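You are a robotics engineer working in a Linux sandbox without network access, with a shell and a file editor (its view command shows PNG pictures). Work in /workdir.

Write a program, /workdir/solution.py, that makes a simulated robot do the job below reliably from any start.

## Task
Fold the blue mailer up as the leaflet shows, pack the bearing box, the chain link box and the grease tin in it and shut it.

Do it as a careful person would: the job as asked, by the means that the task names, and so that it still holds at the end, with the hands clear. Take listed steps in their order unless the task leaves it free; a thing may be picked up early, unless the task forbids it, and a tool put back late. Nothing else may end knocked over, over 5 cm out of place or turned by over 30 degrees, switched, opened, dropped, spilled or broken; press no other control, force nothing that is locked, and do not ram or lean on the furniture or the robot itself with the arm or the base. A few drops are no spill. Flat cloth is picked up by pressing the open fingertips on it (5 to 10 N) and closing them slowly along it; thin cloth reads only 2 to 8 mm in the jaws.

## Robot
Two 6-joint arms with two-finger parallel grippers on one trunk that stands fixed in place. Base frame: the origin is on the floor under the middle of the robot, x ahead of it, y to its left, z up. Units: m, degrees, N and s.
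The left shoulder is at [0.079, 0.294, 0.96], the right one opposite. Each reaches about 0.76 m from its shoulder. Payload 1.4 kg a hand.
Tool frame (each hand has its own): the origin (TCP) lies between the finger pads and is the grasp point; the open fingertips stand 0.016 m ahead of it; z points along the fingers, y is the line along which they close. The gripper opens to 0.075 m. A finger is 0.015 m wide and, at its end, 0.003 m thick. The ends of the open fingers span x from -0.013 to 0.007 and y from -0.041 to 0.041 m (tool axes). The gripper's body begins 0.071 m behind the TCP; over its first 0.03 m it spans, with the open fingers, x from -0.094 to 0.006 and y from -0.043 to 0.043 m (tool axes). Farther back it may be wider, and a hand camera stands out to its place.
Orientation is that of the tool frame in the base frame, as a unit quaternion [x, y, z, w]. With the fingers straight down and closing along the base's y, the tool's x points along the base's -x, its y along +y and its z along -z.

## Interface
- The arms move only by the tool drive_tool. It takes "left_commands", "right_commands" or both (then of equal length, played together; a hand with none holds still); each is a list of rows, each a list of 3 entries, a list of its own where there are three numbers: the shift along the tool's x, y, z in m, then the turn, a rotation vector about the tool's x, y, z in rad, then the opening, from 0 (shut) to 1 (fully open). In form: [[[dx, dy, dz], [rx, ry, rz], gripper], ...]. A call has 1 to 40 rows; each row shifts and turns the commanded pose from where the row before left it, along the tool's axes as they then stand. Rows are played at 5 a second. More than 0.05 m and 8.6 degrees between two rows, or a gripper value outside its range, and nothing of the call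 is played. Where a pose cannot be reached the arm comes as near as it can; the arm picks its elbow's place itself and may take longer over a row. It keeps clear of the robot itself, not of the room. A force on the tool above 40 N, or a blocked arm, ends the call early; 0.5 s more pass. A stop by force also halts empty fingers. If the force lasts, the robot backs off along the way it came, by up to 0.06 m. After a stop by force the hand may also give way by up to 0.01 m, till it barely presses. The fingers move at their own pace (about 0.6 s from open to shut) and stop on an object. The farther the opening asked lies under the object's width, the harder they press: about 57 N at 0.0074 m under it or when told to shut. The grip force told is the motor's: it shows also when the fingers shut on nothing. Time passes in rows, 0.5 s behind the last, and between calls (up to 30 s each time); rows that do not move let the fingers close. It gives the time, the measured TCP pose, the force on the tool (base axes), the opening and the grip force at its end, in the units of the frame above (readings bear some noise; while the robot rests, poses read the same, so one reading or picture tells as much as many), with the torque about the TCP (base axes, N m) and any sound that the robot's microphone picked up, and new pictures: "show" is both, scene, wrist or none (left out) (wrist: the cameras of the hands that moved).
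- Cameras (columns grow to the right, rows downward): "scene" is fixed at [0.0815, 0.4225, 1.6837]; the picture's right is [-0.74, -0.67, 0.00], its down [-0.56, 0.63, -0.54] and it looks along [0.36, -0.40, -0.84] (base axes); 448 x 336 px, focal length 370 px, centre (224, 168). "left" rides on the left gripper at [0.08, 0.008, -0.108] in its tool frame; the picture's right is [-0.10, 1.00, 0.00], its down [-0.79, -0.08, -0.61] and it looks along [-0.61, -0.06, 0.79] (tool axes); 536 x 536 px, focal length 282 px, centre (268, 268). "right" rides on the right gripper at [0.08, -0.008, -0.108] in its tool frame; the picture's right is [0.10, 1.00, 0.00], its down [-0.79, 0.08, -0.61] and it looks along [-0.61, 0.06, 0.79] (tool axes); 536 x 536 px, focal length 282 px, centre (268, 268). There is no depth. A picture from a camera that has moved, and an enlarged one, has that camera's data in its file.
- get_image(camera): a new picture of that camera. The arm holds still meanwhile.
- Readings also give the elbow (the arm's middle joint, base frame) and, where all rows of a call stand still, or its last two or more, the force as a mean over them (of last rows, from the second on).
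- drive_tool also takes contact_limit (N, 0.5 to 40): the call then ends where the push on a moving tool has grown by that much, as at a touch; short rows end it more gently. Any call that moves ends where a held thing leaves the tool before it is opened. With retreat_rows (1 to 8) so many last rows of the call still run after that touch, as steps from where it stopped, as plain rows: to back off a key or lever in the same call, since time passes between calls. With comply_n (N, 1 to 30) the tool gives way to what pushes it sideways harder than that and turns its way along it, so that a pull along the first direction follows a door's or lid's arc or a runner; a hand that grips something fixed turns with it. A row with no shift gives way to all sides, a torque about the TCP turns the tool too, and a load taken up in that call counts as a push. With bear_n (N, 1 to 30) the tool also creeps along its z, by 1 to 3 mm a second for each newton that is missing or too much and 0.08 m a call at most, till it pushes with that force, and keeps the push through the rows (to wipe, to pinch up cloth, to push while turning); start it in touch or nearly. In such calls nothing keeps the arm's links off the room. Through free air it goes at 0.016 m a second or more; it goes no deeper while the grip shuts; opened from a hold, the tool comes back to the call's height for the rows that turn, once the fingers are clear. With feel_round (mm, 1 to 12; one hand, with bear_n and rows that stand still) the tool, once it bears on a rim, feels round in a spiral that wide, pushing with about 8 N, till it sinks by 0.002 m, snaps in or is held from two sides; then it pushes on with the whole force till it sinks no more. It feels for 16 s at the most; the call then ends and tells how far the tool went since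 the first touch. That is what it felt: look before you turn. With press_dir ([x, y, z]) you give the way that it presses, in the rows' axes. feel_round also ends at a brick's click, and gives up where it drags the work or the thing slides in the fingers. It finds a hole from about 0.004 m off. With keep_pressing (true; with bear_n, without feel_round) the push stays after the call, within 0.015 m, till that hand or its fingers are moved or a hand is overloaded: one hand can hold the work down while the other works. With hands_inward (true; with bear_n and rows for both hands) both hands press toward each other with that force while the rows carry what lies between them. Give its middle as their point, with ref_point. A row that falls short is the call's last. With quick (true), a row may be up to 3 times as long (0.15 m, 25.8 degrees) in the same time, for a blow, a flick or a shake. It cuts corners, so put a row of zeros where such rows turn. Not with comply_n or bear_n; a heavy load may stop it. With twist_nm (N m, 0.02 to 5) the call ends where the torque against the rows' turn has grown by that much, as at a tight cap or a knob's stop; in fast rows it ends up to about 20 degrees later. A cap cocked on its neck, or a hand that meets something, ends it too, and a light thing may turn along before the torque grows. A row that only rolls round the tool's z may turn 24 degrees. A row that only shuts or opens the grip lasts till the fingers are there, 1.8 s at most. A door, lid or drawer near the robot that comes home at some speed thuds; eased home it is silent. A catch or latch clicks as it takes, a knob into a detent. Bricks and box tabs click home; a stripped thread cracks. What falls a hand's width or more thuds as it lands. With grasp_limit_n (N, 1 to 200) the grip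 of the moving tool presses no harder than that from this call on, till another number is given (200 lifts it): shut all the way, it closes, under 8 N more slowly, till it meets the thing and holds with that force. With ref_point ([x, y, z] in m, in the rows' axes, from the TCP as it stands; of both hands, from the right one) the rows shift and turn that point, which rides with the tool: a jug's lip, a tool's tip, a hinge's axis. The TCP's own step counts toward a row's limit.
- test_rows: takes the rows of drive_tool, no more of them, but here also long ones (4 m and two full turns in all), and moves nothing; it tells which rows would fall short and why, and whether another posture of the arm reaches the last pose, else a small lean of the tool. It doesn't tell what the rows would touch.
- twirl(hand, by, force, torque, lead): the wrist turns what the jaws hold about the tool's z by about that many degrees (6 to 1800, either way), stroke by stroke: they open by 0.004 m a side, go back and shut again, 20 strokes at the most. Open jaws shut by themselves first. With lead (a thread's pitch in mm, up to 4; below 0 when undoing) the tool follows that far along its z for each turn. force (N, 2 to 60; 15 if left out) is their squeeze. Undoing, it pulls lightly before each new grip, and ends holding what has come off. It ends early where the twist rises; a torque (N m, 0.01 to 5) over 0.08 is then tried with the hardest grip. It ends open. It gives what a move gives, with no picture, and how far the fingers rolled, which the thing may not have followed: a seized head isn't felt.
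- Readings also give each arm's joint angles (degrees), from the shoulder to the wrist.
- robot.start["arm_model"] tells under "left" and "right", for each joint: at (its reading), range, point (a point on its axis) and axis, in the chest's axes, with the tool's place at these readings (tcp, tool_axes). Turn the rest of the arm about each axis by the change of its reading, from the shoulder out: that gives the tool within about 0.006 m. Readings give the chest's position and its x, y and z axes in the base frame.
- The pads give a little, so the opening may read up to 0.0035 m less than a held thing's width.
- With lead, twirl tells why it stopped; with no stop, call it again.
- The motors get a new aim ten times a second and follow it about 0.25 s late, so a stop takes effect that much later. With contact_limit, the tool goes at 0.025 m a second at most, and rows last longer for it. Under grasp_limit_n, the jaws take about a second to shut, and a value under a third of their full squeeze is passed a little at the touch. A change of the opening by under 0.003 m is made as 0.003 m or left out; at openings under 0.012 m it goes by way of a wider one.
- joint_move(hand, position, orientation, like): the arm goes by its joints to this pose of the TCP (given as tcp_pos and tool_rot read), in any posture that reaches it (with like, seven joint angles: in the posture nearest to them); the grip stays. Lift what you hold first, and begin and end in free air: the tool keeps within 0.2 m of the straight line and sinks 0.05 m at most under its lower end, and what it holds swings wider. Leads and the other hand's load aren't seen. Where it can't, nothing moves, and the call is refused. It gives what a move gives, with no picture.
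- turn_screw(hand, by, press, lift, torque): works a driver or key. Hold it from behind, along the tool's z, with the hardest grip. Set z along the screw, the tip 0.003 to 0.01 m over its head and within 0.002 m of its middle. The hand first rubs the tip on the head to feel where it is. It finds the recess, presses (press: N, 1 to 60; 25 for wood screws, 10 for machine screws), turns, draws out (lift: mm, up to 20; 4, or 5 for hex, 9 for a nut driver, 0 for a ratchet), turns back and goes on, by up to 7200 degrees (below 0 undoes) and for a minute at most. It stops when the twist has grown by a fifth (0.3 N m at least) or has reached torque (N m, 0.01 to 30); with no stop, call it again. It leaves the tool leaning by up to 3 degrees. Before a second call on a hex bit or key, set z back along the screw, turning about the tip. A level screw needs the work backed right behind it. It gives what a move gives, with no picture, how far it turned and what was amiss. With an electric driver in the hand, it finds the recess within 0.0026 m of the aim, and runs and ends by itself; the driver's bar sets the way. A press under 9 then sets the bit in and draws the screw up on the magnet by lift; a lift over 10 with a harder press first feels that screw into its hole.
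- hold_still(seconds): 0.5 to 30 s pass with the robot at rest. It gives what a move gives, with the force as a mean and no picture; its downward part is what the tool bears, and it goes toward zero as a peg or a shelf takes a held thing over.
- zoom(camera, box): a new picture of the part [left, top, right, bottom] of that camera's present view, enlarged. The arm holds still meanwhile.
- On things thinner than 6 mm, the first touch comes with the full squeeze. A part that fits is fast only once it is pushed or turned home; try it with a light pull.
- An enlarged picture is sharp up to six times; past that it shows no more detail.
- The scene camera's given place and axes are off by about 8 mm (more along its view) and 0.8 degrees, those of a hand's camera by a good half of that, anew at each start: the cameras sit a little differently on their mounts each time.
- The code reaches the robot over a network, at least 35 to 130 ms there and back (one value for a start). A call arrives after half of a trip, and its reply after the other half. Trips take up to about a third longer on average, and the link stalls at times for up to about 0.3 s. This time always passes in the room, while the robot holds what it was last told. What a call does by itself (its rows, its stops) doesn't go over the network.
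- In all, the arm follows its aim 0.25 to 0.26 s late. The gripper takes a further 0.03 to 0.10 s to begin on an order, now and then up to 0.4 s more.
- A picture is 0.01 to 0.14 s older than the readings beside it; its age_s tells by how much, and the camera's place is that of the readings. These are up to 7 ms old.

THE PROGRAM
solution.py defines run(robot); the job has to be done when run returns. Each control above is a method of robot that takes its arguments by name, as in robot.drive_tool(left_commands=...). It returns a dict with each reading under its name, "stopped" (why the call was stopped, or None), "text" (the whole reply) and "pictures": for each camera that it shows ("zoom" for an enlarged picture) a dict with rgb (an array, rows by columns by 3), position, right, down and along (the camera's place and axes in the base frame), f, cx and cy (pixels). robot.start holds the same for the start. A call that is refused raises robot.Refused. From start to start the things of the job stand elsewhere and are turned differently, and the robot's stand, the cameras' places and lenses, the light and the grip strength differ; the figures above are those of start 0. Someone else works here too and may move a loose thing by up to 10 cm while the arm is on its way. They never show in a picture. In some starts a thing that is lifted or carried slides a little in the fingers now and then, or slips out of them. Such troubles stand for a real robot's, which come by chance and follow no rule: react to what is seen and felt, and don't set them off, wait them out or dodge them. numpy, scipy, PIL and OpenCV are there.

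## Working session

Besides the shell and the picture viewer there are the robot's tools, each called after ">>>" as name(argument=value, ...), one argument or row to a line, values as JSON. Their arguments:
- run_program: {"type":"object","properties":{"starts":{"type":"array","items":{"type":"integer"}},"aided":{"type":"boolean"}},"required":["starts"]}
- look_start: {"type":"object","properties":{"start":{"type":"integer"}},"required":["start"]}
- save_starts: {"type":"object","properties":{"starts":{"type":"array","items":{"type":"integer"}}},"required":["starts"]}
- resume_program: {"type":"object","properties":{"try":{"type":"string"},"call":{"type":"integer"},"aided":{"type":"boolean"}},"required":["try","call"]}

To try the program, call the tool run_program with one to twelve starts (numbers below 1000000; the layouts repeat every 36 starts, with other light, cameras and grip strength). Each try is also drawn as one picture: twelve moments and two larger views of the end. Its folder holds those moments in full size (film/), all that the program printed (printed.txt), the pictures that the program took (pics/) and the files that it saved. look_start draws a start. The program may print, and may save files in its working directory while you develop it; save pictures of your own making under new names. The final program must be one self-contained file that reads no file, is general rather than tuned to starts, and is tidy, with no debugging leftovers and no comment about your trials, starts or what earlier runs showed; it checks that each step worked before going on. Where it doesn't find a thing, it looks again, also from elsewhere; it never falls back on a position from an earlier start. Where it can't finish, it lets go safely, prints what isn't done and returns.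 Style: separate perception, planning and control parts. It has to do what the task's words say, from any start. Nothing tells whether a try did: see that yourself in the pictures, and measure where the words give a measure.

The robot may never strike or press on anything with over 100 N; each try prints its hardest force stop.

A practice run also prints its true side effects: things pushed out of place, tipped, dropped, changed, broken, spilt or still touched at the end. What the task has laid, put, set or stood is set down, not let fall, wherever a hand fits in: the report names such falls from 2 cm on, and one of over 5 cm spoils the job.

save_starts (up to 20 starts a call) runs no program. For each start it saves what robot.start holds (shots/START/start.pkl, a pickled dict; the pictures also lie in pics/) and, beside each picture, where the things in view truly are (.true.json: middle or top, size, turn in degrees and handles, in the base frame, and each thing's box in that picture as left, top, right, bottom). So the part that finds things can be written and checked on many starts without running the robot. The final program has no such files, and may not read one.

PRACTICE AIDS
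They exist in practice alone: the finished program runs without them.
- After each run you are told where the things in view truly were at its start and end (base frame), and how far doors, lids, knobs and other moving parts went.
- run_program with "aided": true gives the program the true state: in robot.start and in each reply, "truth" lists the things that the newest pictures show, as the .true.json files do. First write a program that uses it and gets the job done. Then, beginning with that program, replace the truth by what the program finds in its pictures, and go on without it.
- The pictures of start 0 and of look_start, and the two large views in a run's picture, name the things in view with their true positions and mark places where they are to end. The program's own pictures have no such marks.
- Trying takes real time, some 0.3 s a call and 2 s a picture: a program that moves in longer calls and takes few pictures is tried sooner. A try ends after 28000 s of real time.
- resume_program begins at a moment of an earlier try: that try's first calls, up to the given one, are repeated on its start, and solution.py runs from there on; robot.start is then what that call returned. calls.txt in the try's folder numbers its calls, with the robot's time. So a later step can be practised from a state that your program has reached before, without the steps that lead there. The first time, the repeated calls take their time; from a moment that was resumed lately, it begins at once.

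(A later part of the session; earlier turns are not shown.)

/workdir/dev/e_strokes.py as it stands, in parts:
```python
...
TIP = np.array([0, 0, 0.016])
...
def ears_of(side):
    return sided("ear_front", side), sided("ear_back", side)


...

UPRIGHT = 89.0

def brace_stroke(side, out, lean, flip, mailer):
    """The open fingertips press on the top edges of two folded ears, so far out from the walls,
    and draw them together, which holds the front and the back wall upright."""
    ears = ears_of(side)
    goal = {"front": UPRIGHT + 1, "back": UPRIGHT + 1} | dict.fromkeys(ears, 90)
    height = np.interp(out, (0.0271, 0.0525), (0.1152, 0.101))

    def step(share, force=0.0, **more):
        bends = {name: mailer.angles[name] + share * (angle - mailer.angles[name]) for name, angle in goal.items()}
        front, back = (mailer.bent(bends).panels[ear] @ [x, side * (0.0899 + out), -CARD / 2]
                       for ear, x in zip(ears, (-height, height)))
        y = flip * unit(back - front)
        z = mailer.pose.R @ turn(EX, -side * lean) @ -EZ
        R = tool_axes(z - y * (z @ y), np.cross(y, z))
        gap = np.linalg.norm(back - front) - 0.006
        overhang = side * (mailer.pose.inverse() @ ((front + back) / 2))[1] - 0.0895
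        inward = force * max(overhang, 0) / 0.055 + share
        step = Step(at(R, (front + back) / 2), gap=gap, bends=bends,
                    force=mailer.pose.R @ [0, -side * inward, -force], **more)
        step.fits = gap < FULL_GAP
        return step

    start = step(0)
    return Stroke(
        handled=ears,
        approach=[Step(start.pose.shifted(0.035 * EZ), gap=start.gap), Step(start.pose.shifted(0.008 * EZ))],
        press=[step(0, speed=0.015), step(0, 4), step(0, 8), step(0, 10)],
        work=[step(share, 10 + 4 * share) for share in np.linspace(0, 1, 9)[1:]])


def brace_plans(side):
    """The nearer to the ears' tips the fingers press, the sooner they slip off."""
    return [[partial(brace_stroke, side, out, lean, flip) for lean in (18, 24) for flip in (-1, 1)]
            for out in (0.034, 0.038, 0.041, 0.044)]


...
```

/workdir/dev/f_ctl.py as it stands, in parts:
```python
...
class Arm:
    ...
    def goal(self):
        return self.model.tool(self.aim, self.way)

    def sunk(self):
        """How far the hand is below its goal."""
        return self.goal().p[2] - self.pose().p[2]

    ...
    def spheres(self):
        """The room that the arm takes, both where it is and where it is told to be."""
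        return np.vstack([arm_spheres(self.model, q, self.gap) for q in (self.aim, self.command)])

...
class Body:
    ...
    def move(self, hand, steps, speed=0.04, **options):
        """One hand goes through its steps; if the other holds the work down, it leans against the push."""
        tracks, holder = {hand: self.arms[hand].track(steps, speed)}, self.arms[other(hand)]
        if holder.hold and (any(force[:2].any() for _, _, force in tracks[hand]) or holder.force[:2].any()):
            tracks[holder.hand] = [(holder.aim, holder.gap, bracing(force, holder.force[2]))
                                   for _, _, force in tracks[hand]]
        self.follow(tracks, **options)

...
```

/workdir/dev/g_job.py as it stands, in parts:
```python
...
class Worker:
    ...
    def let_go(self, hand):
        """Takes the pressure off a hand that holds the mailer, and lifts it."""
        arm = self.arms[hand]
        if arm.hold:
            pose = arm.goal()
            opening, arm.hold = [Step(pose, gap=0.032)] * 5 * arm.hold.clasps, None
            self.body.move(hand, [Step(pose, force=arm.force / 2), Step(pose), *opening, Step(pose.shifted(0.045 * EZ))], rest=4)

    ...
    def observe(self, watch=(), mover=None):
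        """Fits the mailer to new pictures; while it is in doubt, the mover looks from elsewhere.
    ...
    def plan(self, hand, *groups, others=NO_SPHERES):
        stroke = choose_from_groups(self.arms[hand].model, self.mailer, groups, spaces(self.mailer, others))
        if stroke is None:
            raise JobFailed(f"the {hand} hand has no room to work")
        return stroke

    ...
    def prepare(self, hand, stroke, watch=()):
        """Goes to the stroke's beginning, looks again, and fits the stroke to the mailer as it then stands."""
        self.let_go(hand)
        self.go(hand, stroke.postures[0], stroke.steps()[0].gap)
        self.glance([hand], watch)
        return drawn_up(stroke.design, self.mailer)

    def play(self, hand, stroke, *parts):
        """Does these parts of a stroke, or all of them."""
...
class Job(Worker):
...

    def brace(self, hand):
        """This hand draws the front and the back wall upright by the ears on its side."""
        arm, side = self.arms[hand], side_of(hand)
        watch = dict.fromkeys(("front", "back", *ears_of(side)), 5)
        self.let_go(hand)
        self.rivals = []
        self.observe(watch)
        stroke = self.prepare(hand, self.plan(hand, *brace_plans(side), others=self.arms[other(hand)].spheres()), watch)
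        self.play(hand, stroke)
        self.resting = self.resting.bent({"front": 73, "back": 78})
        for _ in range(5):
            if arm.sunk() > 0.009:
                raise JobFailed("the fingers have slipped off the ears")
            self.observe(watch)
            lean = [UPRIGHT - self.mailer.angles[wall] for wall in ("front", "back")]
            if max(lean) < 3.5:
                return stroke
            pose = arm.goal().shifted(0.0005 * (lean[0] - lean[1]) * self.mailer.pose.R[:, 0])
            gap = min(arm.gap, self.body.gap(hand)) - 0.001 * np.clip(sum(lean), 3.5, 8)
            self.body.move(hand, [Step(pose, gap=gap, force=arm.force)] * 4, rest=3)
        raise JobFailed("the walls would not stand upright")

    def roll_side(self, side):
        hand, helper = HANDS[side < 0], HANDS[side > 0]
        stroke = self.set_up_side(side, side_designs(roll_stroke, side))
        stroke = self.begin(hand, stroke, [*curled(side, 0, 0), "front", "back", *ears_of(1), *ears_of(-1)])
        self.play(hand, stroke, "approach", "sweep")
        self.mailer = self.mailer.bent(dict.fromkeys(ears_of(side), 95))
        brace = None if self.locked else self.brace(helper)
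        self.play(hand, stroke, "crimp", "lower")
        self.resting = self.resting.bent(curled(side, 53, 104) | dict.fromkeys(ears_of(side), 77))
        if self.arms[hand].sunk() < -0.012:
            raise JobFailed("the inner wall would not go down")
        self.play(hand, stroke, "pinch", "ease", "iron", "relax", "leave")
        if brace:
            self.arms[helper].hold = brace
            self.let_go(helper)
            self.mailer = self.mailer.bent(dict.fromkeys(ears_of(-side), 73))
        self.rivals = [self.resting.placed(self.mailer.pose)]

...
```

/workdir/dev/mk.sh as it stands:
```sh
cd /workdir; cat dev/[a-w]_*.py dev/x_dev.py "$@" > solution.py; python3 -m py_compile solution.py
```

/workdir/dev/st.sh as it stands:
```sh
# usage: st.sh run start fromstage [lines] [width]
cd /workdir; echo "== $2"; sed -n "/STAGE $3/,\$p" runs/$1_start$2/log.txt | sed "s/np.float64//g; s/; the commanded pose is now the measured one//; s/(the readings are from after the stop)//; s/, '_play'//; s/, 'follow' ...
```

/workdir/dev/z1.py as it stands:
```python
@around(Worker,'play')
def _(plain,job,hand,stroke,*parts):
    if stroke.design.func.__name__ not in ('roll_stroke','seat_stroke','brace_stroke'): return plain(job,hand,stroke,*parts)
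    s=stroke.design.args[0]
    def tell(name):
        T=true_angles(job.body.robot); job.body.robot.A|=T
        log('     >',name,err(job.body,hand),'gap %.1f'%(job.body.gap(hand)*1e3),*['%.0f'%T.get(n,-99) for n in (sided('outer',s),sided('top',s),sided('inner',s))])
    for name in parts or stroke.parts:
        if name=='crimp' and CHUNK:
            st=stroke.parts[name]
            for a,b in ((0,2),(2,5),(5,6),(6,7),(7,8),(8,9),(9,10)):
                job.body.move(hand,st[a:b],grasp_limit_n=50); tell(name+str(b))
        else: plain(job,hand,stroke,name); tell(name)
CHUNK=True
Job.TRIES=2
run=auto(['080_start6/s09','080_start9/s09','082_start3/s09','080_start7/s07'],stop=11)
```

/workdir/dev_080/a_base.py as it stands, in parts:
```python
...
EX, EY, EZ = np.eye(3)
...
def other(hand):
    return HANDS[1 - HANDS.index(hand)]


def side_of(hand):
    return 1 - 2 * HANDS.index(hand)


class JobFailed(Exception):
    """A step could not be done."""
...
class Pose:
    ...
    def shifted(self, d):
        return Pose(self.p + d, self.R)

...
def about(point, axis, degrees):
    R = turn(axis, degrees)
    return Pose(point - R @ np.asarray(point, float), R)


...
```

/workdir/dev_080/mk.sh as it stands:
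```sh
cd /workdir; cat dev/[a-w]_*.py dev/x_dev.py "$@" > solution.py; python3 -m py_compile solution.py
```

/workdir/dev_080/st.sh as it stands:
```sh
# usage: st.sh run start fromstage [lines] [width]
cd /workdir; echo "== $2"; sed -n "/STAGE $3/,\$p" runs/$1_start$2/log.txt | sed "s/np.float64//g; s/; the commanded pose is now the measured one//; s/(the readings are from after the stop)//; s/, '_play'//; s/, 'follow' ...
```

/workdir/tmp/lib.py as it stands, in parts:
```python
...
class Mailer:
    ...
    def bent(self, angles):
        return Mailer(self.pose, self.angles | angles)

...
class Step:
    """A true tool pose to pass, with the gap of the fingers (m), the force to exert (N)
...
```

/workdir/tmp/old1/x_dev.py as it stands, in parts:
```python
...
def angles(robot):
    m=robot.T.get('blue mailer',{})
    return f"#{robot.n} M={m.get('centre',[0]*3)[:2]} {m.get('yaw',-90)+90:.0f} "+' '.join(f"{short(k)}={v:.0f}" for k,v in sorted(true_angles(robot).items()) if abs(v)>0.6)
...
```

```bash
cd /workdir; cat dev/b_model.py; cat dev/f_ctl.py
```

```text
# =============================================================================
# The mailer: its own frame has the origin on the middle of the floor's upper
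# face, x toward the lid, y to the left and z up.
# =============================================================================

CARD = 0.003
HALF_DEPTH, HALF_WIDTH, WALL = 0.0564, 0.0933, 0.0628


def in_outline(outline, point):
    return cv2.pointPolygonTest((outline[:, :2] / MM).astype("f4"),
                                (float(point[0] / MM), float(point[1] / MM)), False) >= 0


def outline_samples(outline, spacing):
    """Points along an outline and the outward normals there."""
    for a, b in zip(outline, np.roll(outline, -1, 0)):
        length = np.linalg.norm(b - a)
        if length < 0.006:
            continue
        along = (b - a) / length
        normal = np.cross(along, EZ)
        if in_outline(outline, (a + b) / 2 + normal * 0.5 * MM):
            normal = -normal
        for s in np.linspace(0.002, length - 0.002, max(2, int(length / spacing))):
            yield a + along * s, normal


class Panel:
    """A flat piece of the blank, hinged to its parent; a positive angle folds it up."""

    def __init__(self, parent, hinge, axis, outline):
        self.parent = parent
        self.hinge = np.r_[np.array(hinge) * MM, -CARD / 2]
        self.axis = np.r_[axis, 0.0]
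        self.outline = np.c_[np.array(outline, float) * MM, np.zeros(len(outline))]
        hull = ConvexHull(self.outline[:, :2])
        self.side_middles = np.c_[hull.points[hull.simplices].mean(1), np.zeros(len(hull.simplices))]
        hull = hull.equations
        self.normals = np.vstack([EZ, -EZ, np.c_[hull[:, :2], np.zeros(len(hull))]])
        self.offsets = np.r_[0, CARD, -hull[:, 2]]
        low, high = self.outline.min(0), self.outline.max(0)
        grid = np.mgrid[low[0]:high[0]:0.006, low[1]:high[1]:0.006].reshape(2, -1).T
        self.cloud = np.array([np.r_[p, 0] for p in grid if self.covers(p)]
                              + [p for p, _ in outline_samples(self.outline, 0.005)]) - EZ * CARD / 2

    def covers(self, point):
        return in_outline(self.outline, point)


def _mirrored(points):
    return [(x, -y) for x, y in points]


def _both_sides(half):
    return half + _mirrored(half)[::-1]


def _blank():
    panels = {
        "floor": Panel(None, (0, 0), (1, 0), _both_sides([(-56.4, 93.3), (56.4, 93.3)])),
        "front": Panel("floor", (-56.4, 0), (0, 1), _both_sides(
            [(-108.6, 3), (-111, 8.5), (-119, 11.4), (-119, 90), (-56.4, 90)])),
        "back": Panel("floor", (56.4, 0), (0, -1), _both_sides([(56.4, 90), (119.3, 90)])),
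        "lid": Panel("back", (119.3, 0), (0, -1), _both_sides([(119.3, 82.3), (228.6, 82.3)])),
        "tuck": Panel("lid", (228.6, 0), (0, -1), _both_sides(
            [(228.6, 77.3), (265, 77.3), (273, 75.6), (280, 71), (284.4, 64), (286, 56)])),
    }
    ear = [(59.5, 89.9), (59.5, 138.3), (64, 142.4), (101, 142.4), (115.2, 117), (117, 89.9)]
    sides = [
        ("ear_back", "back", (88, 89.9), ear),
        ("ear_front", "front", (-88, 89.9), [(-x, y) for x, y in ear]),
        ("outer", "floor", (0, 93.3), [(-56.4, 93.3), (-57.8, 98), (-57.8, 156.3),
                                       (57.8, 156.3), (57.8, 98), (56.4, 93.3)]),
        ("top", "outer", (0, 156.3), [(-53.7, 156.3), (-53.7, 163), (53.7, 163), (53.7, 156.3)]),
        ("inner", "top", (0, 163), [(-53.7, 163), (-50.5, 223.8), (50.5, 223.8), (53.7, 163)]),
        ("wing", "lid", (174, 81.6), [(122, 81.6), (123, 89), (127, 99.3), (136, 112.7),
                                      (149.7, 124.5), (168.5, 135.9), (203.4, 135.9), (222, 81.6)]),
    ]
    for side in (1, -1):
        for name, parent, (x, y), outline in sides:
            panels[sided(name, side)] = Panel(
                parent if parent in panels else sided(parent, side), (x, side * y), (side, 0),
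                outline if side > 0 else _mirrored(outline))
    return panels


def sided(name, side):
    return name + ("_left" if side > 0 else "_right")


PANELS = _blank()
SLOTS = [np.array([(sx * x, sy * y, 0) for x, y in ((18, 84.6), (41.6, 84.6), (41.6, 89), (18, 89))]) * MM
         for sx in (1, -1) for sy in (1, -1)]


def crease_of(name):
    """The narrow top of a side wall bends as much as the inner wall does, so they share one angle."""
    return name.replace("top", "inner")


CREASES = [name for name in PANELS if name != "floor" and crease_of(name) == name]


def lineage(name):
    """The creases between the panel and the floor."""
    return [] if name == "floor" else [crease_of(name)] + lineage(PANELS[name].parent)


def carried_by(crease):
    """The panels that move when this crease bends."""
    return [name for name in PANELS if crease in lineage(name)]


def _joined(name, point, normal):
    """Whether the panel goes on into another one at this point of its outline."""
    return any(panel.covers(point + normal * 0.0015) for other, panel in PANELS.items()
               if panel.parent == name or other == PANELS[name].parent)


def _edges(name):
    """Points on the panel's cut edges and on the outside of its creases, and the edges' directions there."""
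    samples = [(p - EZ * depth, np.cross(n, EZ)) for p, n in outline_samples(PANELS[name].outline, 0.005)
               for depth in ((CARD,) if _joined(name, p, n) else (0, CARD))
               if not (abs(p[1]) > 0.22 and 0.016 < abs(p[0]) < 0.044)
               and not (name == "front" and abs(p[1]) < 0.013 and p[0] < -0.1)]
    return np.array([p for p, _ in samples]), np.array([along for _, along in samples])


EDGES = {name: _edges(name) for name in PANELS}
BLUE_FACES = {name: np.array([True, True] + [_joined(name, *side) for side in zip(panel.side_middles, panel.normals[2:])])
              for name, panel in PANELS.items()}


class Mailer:
    """Where the mailer stands, and how far each crease is bent, in degrees."""

    def __init__(self, pose, angles=None):
        self.pose, self.angles = pose, {name: (angles or {}).get(name, 0.0) for name in CREASES}
        self.panels = {"floor": pose}
        for name, panel in list(PANELS.items())[1:]:
            self.panels[name] = self.panels[panel.parent] @ about(panel.hinge, panel.axis, self.angles[crease_of(name)])

    def bent(self, angles):
        return Mailer(self.pose, self.angles | angles)

    def placed(self, pose):
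        return Mailer(pose, self.angles)

    def is_rolled(self, side):
        return bool(self.angles[sided("inner", side)] > 80)

    def opening(self):
        """How many degrees the lid stands above its shut position."""
        return 180 - self.angles["back"] - self.angles["lid"]

    def crease(self, name):
        """A point on the panel's hinge and the hinge's axis, in the base frame."""
        return self.panels[name] @ PANELS[name].hinge, self.panels[name].R @ PANELS[name].axis

    def cloud(self, without=()):
        return np.vstack([self.panels[name] @ panel.cloud for name, panel in PANELS.items() if name not in without])

    def cast(self, origin, rays):
        """How far along each ray the card lies, and whether it shows a blue face there."""
        depth, blue = np.full(len(rays), np.inf), np.zeros(len(rays), bool)
        for name, panel in PANELS.items():
            pose = self.panels[name]
            closing = rays @ pose.R @ panel.normals.T + 1e-12
            crossing = (panel.offsets - panel.normals @ (pose.inverse() @ origin)) / closing
            entry = np.where(closing < 0, crossing, -np.inf)
            near = entry.max(1)
            hit = (near > 0) & (near < np.minimum(depth, np.where(closing > 0, crossing, np.inf).min(1)))
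            depth[hit], blue[hit] = near[hit], BLUE_FACES[name][entry[hit].argmax(1)]
        return depth, blue


def _flat_rim():
    rim = [(p, -n) for slot in SLOTS for p, n in outline_samples(slot, 0.005)]
    for panel in PANELS.values():
        for p, n in outline_samples(panel.outline, 0.005):
            at_tab = abs(p[1]) > 0.22 and 0.016 < abs(p[0]) < 0.044
            if not at_tab and not any(q.covers(p + n * 0.004) for q in PANELS.values()):
                rim.append((p, n))
    return np.array([p for p, _ in rim]), np.array([n for _, n in rim])


FLAT_RIM = _flat_rim()


# =============================================================================
# Control
# =============================================================================

ROW_TIME = 0.2


class Arm:
    """One arm's state, and the rows that make its soft joints follow a path.

    hold: the stroke by which it holds the mailer; astray: the robot's command may differ from the one kept here."""

    def __init__(self, start, hand):
        self.hand, self.model = hand, ArmModel(start, hand)
        self.chain = self.model.chain
        self.q = joint_reading(start, hand)
        self.aim, self.command = self.q.copy(), self.q.copy()
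        self.way, self.force = np.zeros(6), np.zeros(3)
        self.gap = min(FULL_GAP, start[hand + "_finger_gap"])
        self.trim = np.zeros((2, 6))
        self.hold, self.astray = None, False

    def pose(self):
        return self.model.tool(self.q, self.way)

    def goal(self):
        return self.model.tool(self.aim, self.way)

    def sunk(self):
        """How far the hand is below its goal."""
        return self.goal().p[2] - self.pose().p[2]

    def camera(self):
        return self.model.camera(self.q + self.model.give(self.q, self.force), self.way)

    def spheres(self):
        """The room that the arm takes, both where it is and where it is told to be."""
        return np.vstack([arm_spheres(self.model, q, self.gap) for q in (self.aim, self.command)])

    def lag(self):
        """How far each joint trails its command, for the way it last went."""
        load = np.abs(self.chain.weight_torque(self.aim))
        friction = np.radians([0.33, 0.4, 0.7, 0.5, 0.6, 0.6] + load * [0, 0.09, 0.02, 0.7, 0.7, 0])
        forward = (1 + self.way) / 2
        return self.way * friction + forward * self.trim[1] + (1 - forward) * self.trim[0]

    def learn_lag(self):
        """Takes most of what the resting arm is short of its aim into the lag."""
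        self.trim += (0.5 + 0.25 * np.array([-self.way, self.way])) * np.clip(self.aim - self.q, -0.012, 0.012)

    def row_counts(self, steps, speed):
        counts, pose = [], self.goal()
        for step in steps:
            distance, angle = pose.gap(step.pose)
            pace, pose = (step.speed or speed) * ROW_TIME, step.pose
            counts.append(int(max(1, np.ceil(max(distance / pace, angle / min(7.0, pace * 400)) - 0.02))))
        return counts

    def track(self, steps, speed, counts=None):
        """Joint aims, gaps and forces, one for each row, along straight lines through the steps."""
        out, q, pose, gap, force = [], self.aim, self.goal(), self.gap, self.force
        for step, count in zip(steps, self.row_counts(steps, speed) if counts is None else counts):
            new_gap = gap if step.gap is None else step.gap
            for k in np.arange(1, count + 1) / count:
                q, miss = self.model.solve(pose.toward(step.pose, k), q, self.way, margin=np.radians(1.5))
                if miss > 0.002:
                    raise JobFailed(f"the {self.hand} arm cannot reach {np.round(step.pose.p, 3)}")
                out.append((q, gap + k * (new_gap - gap), force + k * (step.force - force)))
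            pose, gap, force = step.pose, new_gap, step.force
        return out

    def joint_track(self, postures, gap=None):
        out, q = [], self.aim
        for posture in postures:
            travel = self.chain.forward(q)[0].gap(self.chain.forward(posture)[0])[0]
            count = int(max(1, np.ceil(max(np.degrees(np.abs(posture - q)).max() / 7, travel / 0.035))))
            out += [(q + (posture - q) * k / count, self.gap if gap is None else gap, np.zeros(3))
                    for k in range(1, count + 1)]
            q = posture
        return out

    def advance(self, aim, gap, force):
        """The command that brings the joints to this aim against their friction."""
        change = aim - self.aim
        self.way = np.where(np.abs(change) > np.radians(0.04), np.sign(change),
                            np.clip(self.way + change / np.radians(0.04), -1, 1))
        self.aim, self.gap, self.force = aim, gap, force
        self.trim *= np.exp(-np.abs(change).max())
        return self.clamp(aim + self.lag() + self.chain.lead(aim, force))

    def clamp(self, q):
        return np.clip(q, self.chain.limits[:, 0] + 0.004, self.chain.limits[:, 1] - 0.004)

    def rows_needed(self, start, command):
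        distance, angle = self.chain.forward(start)[0].gap(self.chain.forward(command)[0])
        return int(max(1, np.ceil(max(distance / 0.046, angle / 8.2))))

    def rows(self, start, command, gap, count):
        first, last = self.chain.forward(start)[0], self.chain.forward(command)[0]
        poses = [first.toward(last, k / count) for k in range(count + 1)]
        changes = [before.inverse() @ pose for before, pose in zip(poses, poses[1:])]
        return [[change.p.tolist(), log_rot(change.R).tolist(), float(np.clip(gap / FULL_GAP, 0, 1))]
                for change in changes]

    def start_afresh(self, command):
        self.aim, self.command = self.q.copy(), command.copy()
        self.way, self.force, self.hold = np.zeros(6), np.zeros(3), None


class Body:
    """Both arms and the cameras, behind the robot's calls."""

    def __init__(self, robot):
        self.robot, self.reply = robot, robot.start
        self.arms = {hand: Arm(robot.start, hand) for hand in HANDS}
        self.clicks = 0

    def _call(self, control, **arguments):
        try:
            self.reply = getattr(self.robot, control)(**arguments)
        except self.robot.Refused as refusal:
            raise JobFailed(str(refusal)) from refusal
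        self.clicks += str(self.reply.get("heard")).count("click")
        for hand, arm in self.arms.items():
            if hand + "_joint angles" in self.reply:
                arm.q = joint_reading(self.reply, hand)
        return self.reply

    def _play(self, frames, **options):
        """Plays frames, each a joint command and a gap for every moving hand, in as few calls as may be."""
        while frames:
            rows, ends = {hand: [] for hand in frames[0]}, []
            for frame in frames:
                count = max(self.arms[hand].rows_needed(self.arms[hand].command, frame[hand][0]) for hand in frame)
                if ends and ends[-1] + count > 40:
                    break
                for hand, (command, gap) in frame.items():
                    rows[hand] += self.arms[hand].rows(self.arms[hand].command, command, gap, count)
                    self.arms[hand].command = command
                ends.append(len(rows[hand]))
            reply = self._call("drive_tool", **{hand + "_commands": r for hand, r in rows.items()}, **options)
            for hand in rows if reply["stopped"] else ():
                self.arms[hand].command, self.arms[hand].astray = self.arms[hand].q.copy(), True
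            if "left the tool" in (reply["stopped"] or ""):
                row = int(re.search(r"row (\d+)", reply["stopped"])[1])
                frames = frames[min(len(frames) - 1, np.searchsorted(ends, row)):]
            elif reply["stopped"] or "out of reach" in reply["text"]:
                raise JobFailed(reply["stopped"] or re.search(r".*out of reach.*", reply["text"])[0])
            else:
                frames = frames[len(ends):]

    def follow(self, tracks, rest=1, **options):
        """Plays the arms' tracks together; the shorter one holds still at its end."""
        count = max(len(track) for track in tracks.values()) + rest
        commands = {hand: [(self.arms[hand].advance(*point), point[1]) for point in track] for hand, track in tracks.items()}
        self._play([{hand: c[min(k, len(c) - 1)] for hand, c in commands.items()} for k in range(count)], **options)

    def move(self, hand, steps, speed=0.04, **options):
        """One hand goes through its steps; if the other holds the work down, it leans against the push."""
        tracks, holder = {hand: self.arms[hand].track(steps, speed)}, self.arms[other(hand)]
        if holder.hold and (any(force[:2].any() for _, _, force in tracks[hand]) or holder.force[:2].any()):
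            tracks[holder.hand] = [(holder.aim, holder.gap, bracing(force, holder.force[2]))
                                   for _, _, force in tracks[hand]]
        self.follow(tracks, **options)

    def move_both(self, steps, speed=0.04, **options):
        """Both hands go through their steps, keeping pace with each other."""
        counts = np.max([self.arms[hand].row_counts(steps[hand], speed) for hand in HANDS], 0)
        self.follow({hand: self.arms[hand].track(steps[hand], speed, counts) for hand in HANDS}, **options)

    def settle(self, hand, within=0.003):
        """Nudges the joints that have stuck well short of their aim or slid past it."""
        arm = self.arms[hand]
        for _ in range(2):
            arm.learn_lag()
            if arm.pose().gap(arm.goal())[0] < within:
                break
            error = arm.aim - arm.q
            arm.way = np.where(error * arm.way > 0, np.sign(error), 0.6 * np.sign(error) * (np.abs(error) > 0.003))
            self.follow({hand: [(arm.aim, arm.gap, arm.force)]}, rest=2)

    def resync(self, hand):
        """Gives a free arm an absolute command, so that later rows start from a known pose."""
        arm, pose = self.arms[hand], pose_reading(self.reply, hand).shifted(0.004 * EZ)
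        self._call("joint_move", hand=hand, position=pose.p.tolist(), orientation=self.reply[hand + "_tool_rot"],
                   like=self.reply[hand + "_joint angles"])
        arm.start_afresh(arm.chain.inverse(pose, arm.q)[0])
        arm.astray = False

    def withdraw(self, hand, way, release=True):
        """Shifts the fingers by this much from wherever they are told to be; first they release what they hold."""
        arm = self.arms[hand]
        if release:
            arm.gap = min(FULL_GAP, self.gap(hand) + 0.02 * (self.gap(hand) > 0.001))
        shift = pose_reading(self.reply, hand).R.T @ way / 12
        arm.hold, arm.astray = None, True
        self._call("drive_tool", **{hand + "_commands": [[(k * shift).tolist(), [0, 0, 0], arm.gap / FULL_GAP]
                                                         for k in [0] * 5 + [1] * 12 + [0] * 2]})

    def gap(self, hand):
        return self.reply[hand + "_finger_gap"]

    def look(self, camera):
        picture = self.robot.get_image(camera=camera)["pictures"][camera]
        blockers = np.vstack([arm_spheres(arm.model, arm.q, arm.gap) for arm in self.arms.values()])
        if camera not in HANDS:
            return View(picture, blockers=blockers)
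        return View(picture, self.arms[camera].camera(), blockers, 8 if self.arms[camera].force.any() else 1)
```

```bash
cd /workdir; cat dev/x_dev.py; sh dev/st.sh 080 9 s01 60 170
```

```text
# ---- development only ----
import pickle, time, os, sys, types, traceback
np.set_printoptions(precision=4, suppress=True, linewidth=200)
def log(*a):
    open('log.txt','a').write(' '.join(str(x) for x in a)+'\n')
class Counted:
    def __init__(s,robot,n=0): s._r=robot; s.n=n; s.start=robot.start; s.Refused=robot.Refused; s.T={}; s.t=0; s._up(robot.start); s.A=true_angles(s); s.M=None; s.S={}
    def _up(s,r):
        s.t=r.get('time_s',s.t)
        if r.get('truth'): s.T=s.T|{t['name'].replace('blue mailer ',''):t for t in r['truth']}
    def __getattr__(s,k):
        if k.startswith('_'): raise AttributeError(k)
        f=getattr(s._r,k)
        def g(**kw):
            try: r=f(**kw)
            except s.Refused as e: log('   REFUSED',k,str(e)[:200]); raise
            finally: s.n+=1
            s._up(r)
            A=true_angles(s); ch=[f"{short(n)}={v:.0f}" for n,v in sorted(A.items()) if abs(v-s.A.get(n,v))>2.5]
            s.A|={n:v for n,v in A.items() if abs(v-s.A.get(n,999))>2.5}
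            m=s.T.get('blue mailer')
            if m and (s.M is None or np.abs((np.r_[m['centre'],m['yaw']/400,m['tilt']/400]-s.M)).max()>.0035):
                s.M=np.r_[m['centre'],m['yaw']/400,m['tilt']/400]; ch.append(f"M={m['centre']} {m['yaw']+90:.0f} t{m['tilt']:.0f}")
            for n,t in s.T.items():
                if 'centre' in t and 'now' not in t and n!='blue mailer' and np.abs(np.subtract(t['centre'],s.S.setdefault(n,t['centre']))).max()>.008:
                    s.S[n]=t['centre']; ch.append(f"{n}={t['centre']}")
            for h in HANDS:
                if np.linalg.norm(r.get(h+'_force',0))>30: ch.append(f"F{h[0]}={np.round(r[h+'_force']).astype(int)}")
            if ch: log(f'      #{s.n}',*ch)
            if r.get('heard'): log('   SOUND',s.n,r.get('heard'))
            if r.get('stopped'): log('   STOP',s.n,r['stopped'][:160])
            return r
        return g
TN={'front wall':'front','back wall':'back','lid':'lid','tuck flap':'tuck'}
for _s in ('left','right'):
    for _a,_b in (('front ear','ear_front'),('back ear','ear_back'),('outer wall','outer'),('wall top','top'),('inner wall','inner'),('lid wing','wing')): TN[_s+' '+_a]=_b+'_'+_s
def short(n): return n.replace('_left','L').replace('_right','R').replace('ear_front','ef').replace('ear_back','eb')
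def true_angles(robot): return {TN.get(k,k):t['now'] for k,t in robot.T.items() if 'now' in t}
def show_args(d):
    f=lambda a:('z%s'%np.round(a[:,2],1) if a.ndim==2 else str(np.round(a,3))) if isinstance(a,np.ndarray) else str(round(a,3) if isinstance(a,float) else '' if isinstance(a,(list,Pose)) else getattr(a,'name',a))
    return d.func.__name__[:-7]+' '+' '.join(map(f,d.args)).replace('  ',' ').replace('. ',' ')
def err(body,h):
    a=body.arms[h]; return f"err {np.round((a.pose().p-a.goal().p)*1e3).astype(int)} F {np.round(body.reply[h+'_force']).astype(int)}"
def _reg():
    m=types.ModuleType('<run_path>'); m.__dict__.update(globals()); sys.modules['<run_path>']=m
def dump(name,views,M,T,guess=None,spread=None):
    pickle.dump(([(dict(rgb=v.rgb,f=v.f,cx=v.centre[0],cy=v.centre[1]),v.pose.p,v.pose.R,v.blockers,v.slack) for v in views],M.pose.p,M.pose.R,M.angles,T,guess and (guess.pose.p,guess.pose.R,guess.angles),spread),open(name+'.pkl','wb'))
def save(name,job):
    _reg(); body=job.body; keep=body.robot,body.reply,job.left_to_do; n=body.robot.n
    body.robot=body.reply=None; job.left_to_do=len(job.left_to_do)
    try: pickle.dump((job,n),open(name+'.pkl','wb'))
    finally: body.robot,body.reply,job.left_to_do=keep
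def load(path,robot):
    _reg(); job,n=pickle.load(open('/workdir/runs/'+path+'.pkl','rb')); job.body.robot=Counted(robot,n); job.body.reply=robot.start
    job.left_to_do=job.steps()[-job.left_to_do:]
    if job.mailer: job.mailer=job.mailer.bent({})
    job.__dict__.setdefault('resting',None)
    job.spares={[s for s in SPARES if s.name==k.name][0]:v for k,v in job.spares.items()}
    job.tray={[s for s in SPARES if s.name==k.name][0]:v for k,v in job.tray.items()}
    JOB[:]=[job]
    return job
JOB=[]
def around(owner,name):
    def deco(f):
        plain=owner[name] if isinstance(owner,dict) else getattr(owner,name)
        def g(*a,**k): return f(plain,*a,**k)
        g.__name__=g.__qualname__=name
        if isinstance(owner,dict): owner[name]=g
        else: setattr(owner,name,g)
    return deco
@around(Worker,'__init__')
def _(plain,job,robot): plain(job,Counted(robot)); JOB[:]=[job]
@around(globals(),'choose_stroke')
def _(plain,model,mailer,designs,*a):
    t=time.process_time(); s=plain(model,mailer,designs,*a); h='L' if model.chain.points[0][1]>0 else 'R'
    if not QUIET or not s: log('plan',h,(show_args(s.design)+' m%.0f'%s.merit) if s else 'NONE '+(designs[0].func.__name__ if len(designs) else ''),'%.0fs'%(time.process_time()-t) if time.process_time()-t>4 else '')
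    return s
@around(globals(),'track_mailer')
def _(plain,views,guess,spread,*a):
    seen=plain(views,guess,spread,*a); r=JOB[0].body.robot; M=seen.mailer; T=true_angles(r); un=seen.unsure(spread)
    off=[n for n in spread if abs(T.get(n,M.angles[n])-M.angles[n])>2.5]
    log(f"  see#{r.n}",np.round(M.pose.p[:2],3),'%.0f'%heading(M.pose.R[:,0]),'s%.2f/%d'%(seen.share(),len(seen.shown)),*[f"{short(n)}={M.angles[n]:.0f}"+(f"({T[n]:.0f})" if n in off else '') for n in spread if spread[n]>3 or n in off],[short(n) for n in un] or '')
    if un or off or not T: dump(f'see{r.n:03d}',views,M,r.T,guess,spread)
    return seen
@around(globals(),'search_mailer')
def _(plain,views,guess):
    m=plain(views,guess); log('  SEARCH',np.round(m.pose.p[:2],3),'%.0f'%heading(m.pose.R[:,0])); return m
@around(globals(),'find_spare')
def _(plain,view,s):
    f=plain(view,s); job=JOB[0]; r=job.body.robot; t=r.T.get(s.name)
    log(f'  spare#{r.n}',s.name[:2]+(' -' if f is None else f" {np.round(f.p[:2],3)}"+(f" d{np.round((f.p[:2]-t['centre'][:2])*1e3)} {wrap(heading(f.R[:,0])-t['yaw'],180)*s.faces:.0f}" if t else '')))
    dump(f'spa{r.n:03d}',[view],job.mailer,r.T); return f
@around(Calibration,'is_sound')
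def _(plain,c):
    log('  misfits',np.round(c.misfits,1).tolist(),'tips',list(c.tips),np.round(c.blank.p[:2],3),'%.0f'%heading(c.blank.R[:,0])); return plain(c)
@around(Job,'attempt')
def _(plain,job,step):
    k=len(job.steps())-len(job.left_to_do); save('s%02d'%k,job)
    log('STAGE s%02d'%k,job.left_to_do[0][0],'#%d'%job.body.robot.n,'t%.0f'%job.body.robot.t)
    if k>=STOP_AT[0]: raise SystemExit
    return plain(job,step)
STOP_AT=[99]
@around(JobFailed,'__init__')
def _(plain,e,*a):
    plain(e,*a); log('FAIL',str(a[0])[:200],[f.name for f in traceback.extract_stack()[-9:-2] if f.name not in ('g','_')])
for _n in ('drag','slide'):
    @around(Worker,_n)
    def _(plain,job,strokes,goal,_n=_n): log(_n,np.round(goal.p[:2],3),'%.0f'%heading(goal.R[:,0]),*[show_args(s.design)+' m%.0f'%s.merit for s in strokes.values()]); return plain(job,strokes,goal)
@around(Worker,'plan_move')
def _(plain,*a):
    QUIET.append(1)
    try: return plain(*a)
    finally: QUIET.pop()
QUIET=[]
@around(Worker,'free_hands')
def _(plain,job): log('free_hands #%d'%job.body.robot.n); return plain(job)
def guarded(f):
    def run(robot):
        try: f(robot); log('END #%d'%JOB[0].body.robot.n,'t%.0f'%JOB[0].body.robot.t)
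        except SystemExit: pass
        except Exception as e: log("EXC",repr(e)[:600],[(f.name,f.lineno) for f in traceback.extract_tb(e.__traceback__) if f.name not in ('g','_')][2:])
    return run
run=guarded(run)
def resume(path,stop=99,before=None):
    STOP_AT[0]=stop
    def go(robot):
        job=load(path,robot)
        if before: before(job)
        job.work()
        for hand in HANDS: job.park(hand)
    return guarded(go)
def auto(paths,stop=99,before=None):
    def go(robot):
        _reg(); q=np.r_[joint_reading(robot.start,'left'),joint_reading(robot.start,'right')]
        def miss(p):
            j,n=pickle.load(open('/workdir/runs/'+p+'.pkl','rb')); return np.abs(np.r_[j.arms['left'].q,j.arms['right'].q]-q).max()
        p=min(paths,key=miss); log('RESUME',p,round(miss(p),4))
        resume(p,stop(p) if callable(stop) else stop,before)(robot)
    return go
def chunked(n):
    plain=Body.move
    def move(self,hand,steps,**k):
        if not any(s.bends for s in steps): return plain(self,hand,steps,**k)
        for i in range(0,len(steps),n):
            plain(self,hand,steps[i:i+n],**k); b=steps[i:i+n][-1].bends or {}
            log('     >',*[f"{short(a)}={v:.0f}" for a,v in b.items()],err(self,hand),'| T',*[f"{short(a)}={true_angles(self.robot).get(a,-99):.1f}" for a in b])
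    Body.move=move
== 9
STAGE s01 raise the back wall #41 t86
plan L lift ear_back_left -0.005 0.052 0 -1 m17 
plan R press right [ 0.016 -0.185 0  ] (15, 0, 0) m18 
drag [0.375 0.23 ] 14 press right [ 0  -0.125 0  ] (28, 0, 0) m14 press left [0.02 0.125 0  ] (0, 0, 0) m29
  see#45 [0.462 0.157] 14 s0.96/394 
      #48 M=[0.381, 0.222, 0.741] 14 t0
  see#50 [0.382 0.223] 14 s0.94/298 [floor]
      #51 M=[0.377, 0.225, 0.741] 14 t0
  see#53 [0.379 0.226] 14 s0.94/297 [floor]
  see#56 [0.378 0.228] 14 s0.93/296 [floor]
plan L lift ear_back_left -0.005 0.052 0 -1 m17 
plan R press right [ 0.016 -0.185 0  ] (15, 0, 0) m17 
  see#60 [0.378 0.229] 14 s0.97/198 
  see#64 [0.378 0.228] 14 s0.84/120 
      #67 ebL=45
      #68 ebL=30
  see#70 [0.379 0.227] 14 s0.88/322 ebL=31 
  see#72 [0.379 0.227] 14 s0.89/549 ebL=31 
plan L NONE carry_stroke 
plan L carry back 28 -1 ((30, 80), (60, 65), (88, 60)) m9 
plan R press right [ 0  -0.19 0 ] (15, 0, 0) m14 
  see#75 [0.378 0.228] 14 s0.95/217 
  see#79 [0.378 0.228] 14 s0.98/119 
      #81 ebL=80
      #82 back=78 ebL=62
      #83 back=35 ebL=72
      #84 ebL=59
      #85 back=32 ebL=43
  see#87 [0.381 0.228] 14 s0.91/289 back=33 ebL=44 ebR=0 
plan L carry back 36 1 ((46, 26), (75, 25), (90, 8), (110, -12), (130, -25), (165, -33)) m8 
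plan R press right [ 0  -0.19 0 ] (40, 25, 0) m12 
  see#90 [0.379 0.227] 13 s0.96/225 
  see#94 [0.38  0.229] 14 s0.92/136 
      #96 back=41 ebL=26
      #97 back=130 ebL=-22 wingR=-10
      #98 back=148 ebL=-28 ebR=-25 wingR=1
      #99 back=91 ebL=10 ebR=-10 M=[0.381, 0.231, 0.744] 13 t0
      #100 back=83 ebL=5
      #101 back=80
  see#103 [0.384 0.232] 13 s0.93/253 back=80 ebL=5 ebR=-9 
STAGE s02 raise the front wall #103 t243
plan L lift ear_front_left 0.005 0.052 0 -1 m17 
plan R press right [-0.016 -0.185 0  ] (15, 0, 0) m26 
drag [0.42  0.232] -5 press right [ 0  -0.185 0  ] (15, 0, 0) m21 press left [0  0.185 0  ] (15, 0, 45) m14
  see#108 [0.383 0.231] 13 s0.98/225 
      #111 back=76 M=[0.412, 0.233, 0.742] -4 t0
  see#113 [0.415 0.233] -4 s0.98/178 [floor]
  see#116 [0.416 0.233] -4 s0.96/180 [floor]
plan L lift ear_front_left 0.005 0.052 0 -1 m17 
plan R press right [-0.016 -0.185 0  ] (15, 0, 0) m26 
  see#120 [0.416 0.232] -4 s0.95/188 
  see#124 [0.417 0.232] -4 s0.79/78 
      #127 efL=101
      #128 efL=51
  see#130 [0.415 0.232] -4 s0.95/295 efL=51 
plan L NONE carry_stroke 
plan L carry front 41 1 ((0, 48), (60, 28), (85, 0), (105, -18), (120, -25)) m12 
plan R press right [ 0  -0.19 0 ] (15, 0, 0) m20 
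drag [0.435 0.232] -5 press right [ 0  -0.185 0  ] (15, 0, 0) m17 press left [0  0.185 0  ] (0, 0, 0) m27
  see#135 [0.415 0.233] -4 s0.91/303 
```

```bash
cd /workdir; for s in 9 13 2 6; do echo "== $s"; grep -E "STAGE|#[0-9]+ .*(back|front)=" runs/080_start$s/log.txt | grep -v "see#" | sed 's/ M=.*//' | tr -s ' ' | tr '\n' ';' | cut -c1-1500; echo; done
```

```text
== 9
STAGE s00 find the blank #0 t0;STAGE s01 raise the back wall #41 t86; #82 back=78 ebL=62; #83 back=35 ebL=72; #85 back=32 ebL=43; #96 back=41 ebL=26; #97 back=130 ebL=-22 wingR=-10; #98 back=148 ebL=-28 ebR=-25 wingR=1; #99 back=91 ebL=10 ebR=-10; #100 back=83 ebL=5; #101 back=80;STAGE s02 raise the front wall #103 t243; #111 back=76; #153 efL=-8 front=91; #154 efL=-25 front=117; #155 efL=23 front=63; #156 efL=8 front=60; #168 efL=-7 efR=-7 front=141; #169 efR=-1 front=74;STAGE s03 fold in the left back ear #175 t409; #197 back=73;STAGE s04 fold in the left front ear #201 t470; #206 efL=145 front=68;STAGE s05 fold in the right front ear #209 t495;STAGE s06 fold in the right back ear #222 t532; #247 back=68 ebR=142;STAGE s07 raise the right side wall #250 t599;STAGE s08 raise the left side wall #306 t747;STAGE s09 roll in the right side wall #331 t817; #339 efL=60 front=63; #363 efR=67 front=69 outerR=45;

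== 13
STAGE s00 find the blank #0 t0;STAGE s01 raise the back wall #42 t96; #93 back=78 ebL=62; #94 back=35 ebL=73; #96 back=32 ebL=43; #108 back=41 ebL=27; #109 back=131 ebL=-24; #111 back=90 ebL=9 ebR=-11; #112 back=82 ebL=5;STAGE s02 raise the front wall #118 t285; #149 back=76; #170 efL=-5 front=88; #171 efL=-26 front=118; #172 efL=23 front=63; #182 front=60; #185 efL=-6 efR=-6 front=140; #186 efR=-1 front=74;STAGE s03 fold in the left back ear #190 t454; #212 back=72;STAGE s04 fold in the left front ear #216 t518; #221 efL=140 front=68;STAGE s05 fold in the right front ear #224 t544;STAGE s06 fold in the right back ear #238 t592; #264 back=69 ebR=140;STAGE s07 raise the right side wall #267 t660; #426 front=64;

== 2
STAGE s00 find the blank #0 t0;STAGE s01 raise the back wall #41 t97; #89 back=78 ebL=62; #90 back=35 ebL=72; #104 back=42 ebL=26; #105 back=131 ebL=-23; #107 back=88 ebL=10 ebR=-10 outerR=-5; #108 back=80 ebL=6 outerR=-0;STAGE s02 raise the front wall #111 t270; #162 efL=-4 front=87; #163 efL=-25 front=118; #164 efL=23 front=63; #174 back=75; #177 efL=-6 efR=-5 front=140; #178 efR=-1 front=74;STAGE s03 fold in the left back ear #182 t436; #211 back=71 ebL=140;STAGE s04 fold in the left front ear #214 t534; #219 efL=140 front=67;STAGE s05 fold in the right front ear #222 t558;STAGE s06 fold in the right back ear #237 t605; #263 back=68 ebR=140;STAGE s07 raise the right side wall #266 t672;STAGE s08 raise the left side wall #302 t755; #374 front=64;

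== 6
STAGE s00 find the blank #0 t0;STAGE s01 raise the back wall #40 t86; #82 back=80 ebL=61; #83 back=35 ebL=72; #97 back=44 ebL=26; #100 back=87 ebL=8 ebR=-10 outerR=-3; #101 back=80 ebL=5;STAGE s02 raise the front wall #104 t242; #155 efL=-10 front=93; #156 efL=-24 front=118; #157 efL=24 front=63; #167 back=75; #170 efL=-5 efR=-4 front=140; #171 efR=-1 front=73;STAGE s03 fold in the left back ear #175 t403; #200 back=71;STAGE s04 fold in the left front ear #204 t468; #209 efL=140 front=67;STAGE s05 fold in the right front ear #212 t491;STAGE s06 fold in the right back ear #224 t530;STAGE s07 raise the right side wall #258 t602;STAGE s08 raise the left side wall #297 t686;STAGE s09 roll in the right side wall #321 t748; #356 back=79 front=73; #382 back=75; #391 front=69; #392 front=65; #416 front=92 innerR=68; #420 back=72 front=73 outerL=10;
```

```bash
cd /workdir; cat tmp/ed.py; python3 - <<'E'
import sys; sys.path.insert(0,'tmp')
p='dev/g_job.py'; s=open(p).read()
a=s.index('    def brace(self, hand):'); b=s.index('    def roll_side(self, side):')
s=s[:a]+'''    def brace(self, hand):
        """This hand draws the front and the back wall upright by the ears on its side."""
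        arm, side = self.arms[hand], side_of(hand)
        watch = dict.fromkeys(("front", "back", *ears_of(side)), 5)
        self.let_go(hand)
        self.rivals = []
        self.observe(watch | dict.fromkeys(ears_of(side), 12), mover=hand)
        stroke = self.prepare(hand, self.plan(hand, *brace_plans(side), others=self.arms[other(hand)].spheres()), watch)
        self.play(hand, stroke)
        self.resting = self.resting.bent({"front": 73, "back": 78})
        for _ in range(5):
            if arm.sunk() > 0.009:
                raise JobFailed("the fingers have slipped off the ears")
            self.observe(watch)
            if min(self.mailer.angles["front"], self.mailer.angles["back"]) > UPRIGHT - 4:
                return stroke
            self.body.move(hand, [rebraced(arm.goal(), self.body.gap(hand), arm.force, self.mailer)] * 4, rest=3)
        raise JobFailed("the walls would not stand upright")

'''+s[b:]
open(p,'w').write(s)
p='dev/e_strokes.py'; s=open(p).read()
s=s.replace('UPRIGHT = 89.0','UPRIGHT = 88.0').replace('goal = {"front": UPRIGHT + 1, "back": UPRIGHT + 1} | dict.fromkeys(ears, 90)','goal = dict.fromkeys(("front", "back", *ears), 90)')
s=s.replace('''def brace_plans(side):''','''def rebraced(pose, gap, force, mailer):
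    """The step by which the bracing fingertips follow each ear through the angle that its wall still lacks."""
    front, back = (np.clip(UPRIGHT - mailer.angles[wall], -3, 5) for wall in ("front", "back"))
    ahead, across = mailer.pose.R[:, 0], mailer.pose.R[:, 1]
    pose = about(pose @ TIP, across, back - front) @ pose
    return Step(pose.shifted(0.00045 * (front - back) * ahead - 0.0003 * (front + back) * EZ),
                gap=gap - 0.0009 * (front + back) * (front + back > 3), force=force)


def brace_plans(side):''')
open(p,'w').write(s)
E
grep -n "def about" -A6 dev/a_base.py; sh dev/st.sh 083 6 s09 45 150
```

```text
def sub(p,a,b,n=1):
    p='/workdir/dev/'+p+'.py'; s=open(p).read(); assert s.count(a)>=1,(p,a); open(p,'w').write(s.replace(a,b) if n==0 else s.replace(a,b,n))
def between(p,a,b,new):
    p='/workdir/dev/'+p+'.py'; s=open(p).read(); i=s.index(a); j=s.index(b,i) if b else len(s); open(p,'w').write(s[:i]+new+s[j:])
115:def about(point, axis, degrees):
116-    R = turn(axis, degrees)
117-    return Pose(point - R @ np.asarray(point, float), R)
118-
119-
120-DOWN = tool_axes(-EZ, -EX)
121-
== 6
STAGE s09 roll in the right side wall #321 t748
plan R roll -1 -0.01 26 -1 m13 
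plan L press left [0  0.055 0  ] (40, -50, 0) m10 
      #322 M=[0.373, 0.234, 0.741] -4 t0
  see#325 [0.373 0.229] -4 s0.81/217 innerL=21(7) innerR=20(29) 
  see#329 [0.376 0.233] -4 s0.95/230 innerL=21(7) innerR=19(29) 
     > approach err [2 1 1] F [-2 -3  0] gap 20.5 41 11 29
      #332 ebR=105 efR=103 innerR=59 outerR=96 topR=25
     > sweep err [8 0 3] F [-1 -4  2] gap 41.8 96 25 59
  see#335 [0.373 0.231] -4 s0.81/373 front=65 back=69 ebL=71 efL=72 innerL=21(7) ebR=95(105) efR=96(103) innerR=43(60) 
plan L NONE brace_stroke 
plan L NONE brace_stroke 
plan L NONE brace_stroke 
plan L brace 1 0.044 24 1 m13 
  see#337 [0.372 0.23 ] -4 s0.88/255 innerL=22(7) ebR=95(105) efR=96(103) innerR=44(60) 
     > approach err [-2  1 -1] F [1 0 1] gap 68.9 33 37 7
     > press err [ 0 -1  0] F [ 2  2 14] gap 68.6 33 37 7
      #340 ebL=84 ebR=90 efL=85 efR=90 innerR=68 outerR=90 topR=28
     > work err [0 4 2] F [ 2  2 12] gap 20.5 33 37 7
  see#342 [0.373 0.232] -4 s0.88/336 front=86(65) back=84(69) ebL=86(84) efL=91(85) innerL=23(7) ebR=95(90) efR=96(90) innerR=47(68) [efL, floor]
  see#345 [0.372 0.232] -4 s0.90/331 front=89(65) back=85(69) ebL=85(83) efL=91(86) innerL=23(7) ebR=95(90) efR=96(90) innerR=48(68) [efL, floor]
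      #346 ebL=71 efL=73 M=[0.369, 0.234, 0.741] -2 t0
FAIL the fingers have slipped off the ears [work, attempt, close_side, roll_side, brace]
free_hands #346
      #348 back=79 efR=75 front=73 innerR=39 outerR=53 topR=13 M=[0.364, 0.255, 0.741] -6 t0
      #350 ebR=79
  see#356 [0.364 0.253] -7 s0.72/250 front=74 back=80 ebL=71 efL=71 innerL=23(7) ebR=71(79) efR=72(75) outerR=41(53) innerR=19(39) [front, ebR, efR, o
  see#356 [0.364 0.253] -7 s0.72/251 front=74 back=80 ebL=71 efL=71 innerL=23(7) ebR=93(79) efR=94(75) outerR=90(53) innerR=48(39) [front, ebR, efR, o
  see#356 [0.364 0.253] -7 s0.70/261 front=74 back=80 ebL=70 efL=71 innerL=23(7) ebR=108(79) efR=74 outerR=41(53) innerR=19(39) [front, ebR, efR, oute
  see#358 [0.366 0.252] -7 s0.83/542 front=73 back=79 ebL=71 efL=71 innerL=23(7) ebR=79 efR=75 outerR=52 innerR=26(39) 
  see#358 [0.365 0.253] -7 s0.76/543 front=73 back=79 ebL=71 efL=70 innerL=23(7) ebR=97(79) efR=75 outerR=91(53) innerR=71(39) [ebR, efR, outerR, inne
  see#358 [0.366 0.253] -7 s0.83/541 front=73 back=79 ebL=71 efL=71 innerL=23(7) ebR=79 efR=75 outerR=52 innerR=27(39) 
plan R NONE roll_stroke 
plan R roll -1 -0.01 26 -1 m14 
plan L press left [-0.008 0.055 0  ] (40, -50, 0) m6 
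plan L press left [-0.008 0.025 0  ] (28, -50, 45) m15 
drag [0.374 0.236] -3 press right [-0.008 -0.055 0  ] (28, -25, 45) m12 press left [0  0.055 0  ] (40, -50, 45) m4
  see#362 [0.365 0.253] -7 s0.86/336 innerL=23(7) innerR=25(39) 
      #363 efL=67
      #364 efL=58 outerR=50
      #365 ebR=76 outerL=30 M=[0.373, 0.238, 0.741] -4 t0
  see#367 [0.375 0.235] -5 s0.82/183 efL=71(56) innerL=24(7) ebR=79(76) innerR=25(39) [floor]
      #368 efL=55 front=70
  see#370 [0.375 0.235] -4 s0.84/175 efL=71(55) innerL=24(7) ebR=79(76) innerR=26(39) [floor]
plan R roll -1 -0.01 26 -1 m13 
```

```bash
cd /workdir; sh dev/mk.sh dev/z1.py
```

```text
(no output)
```

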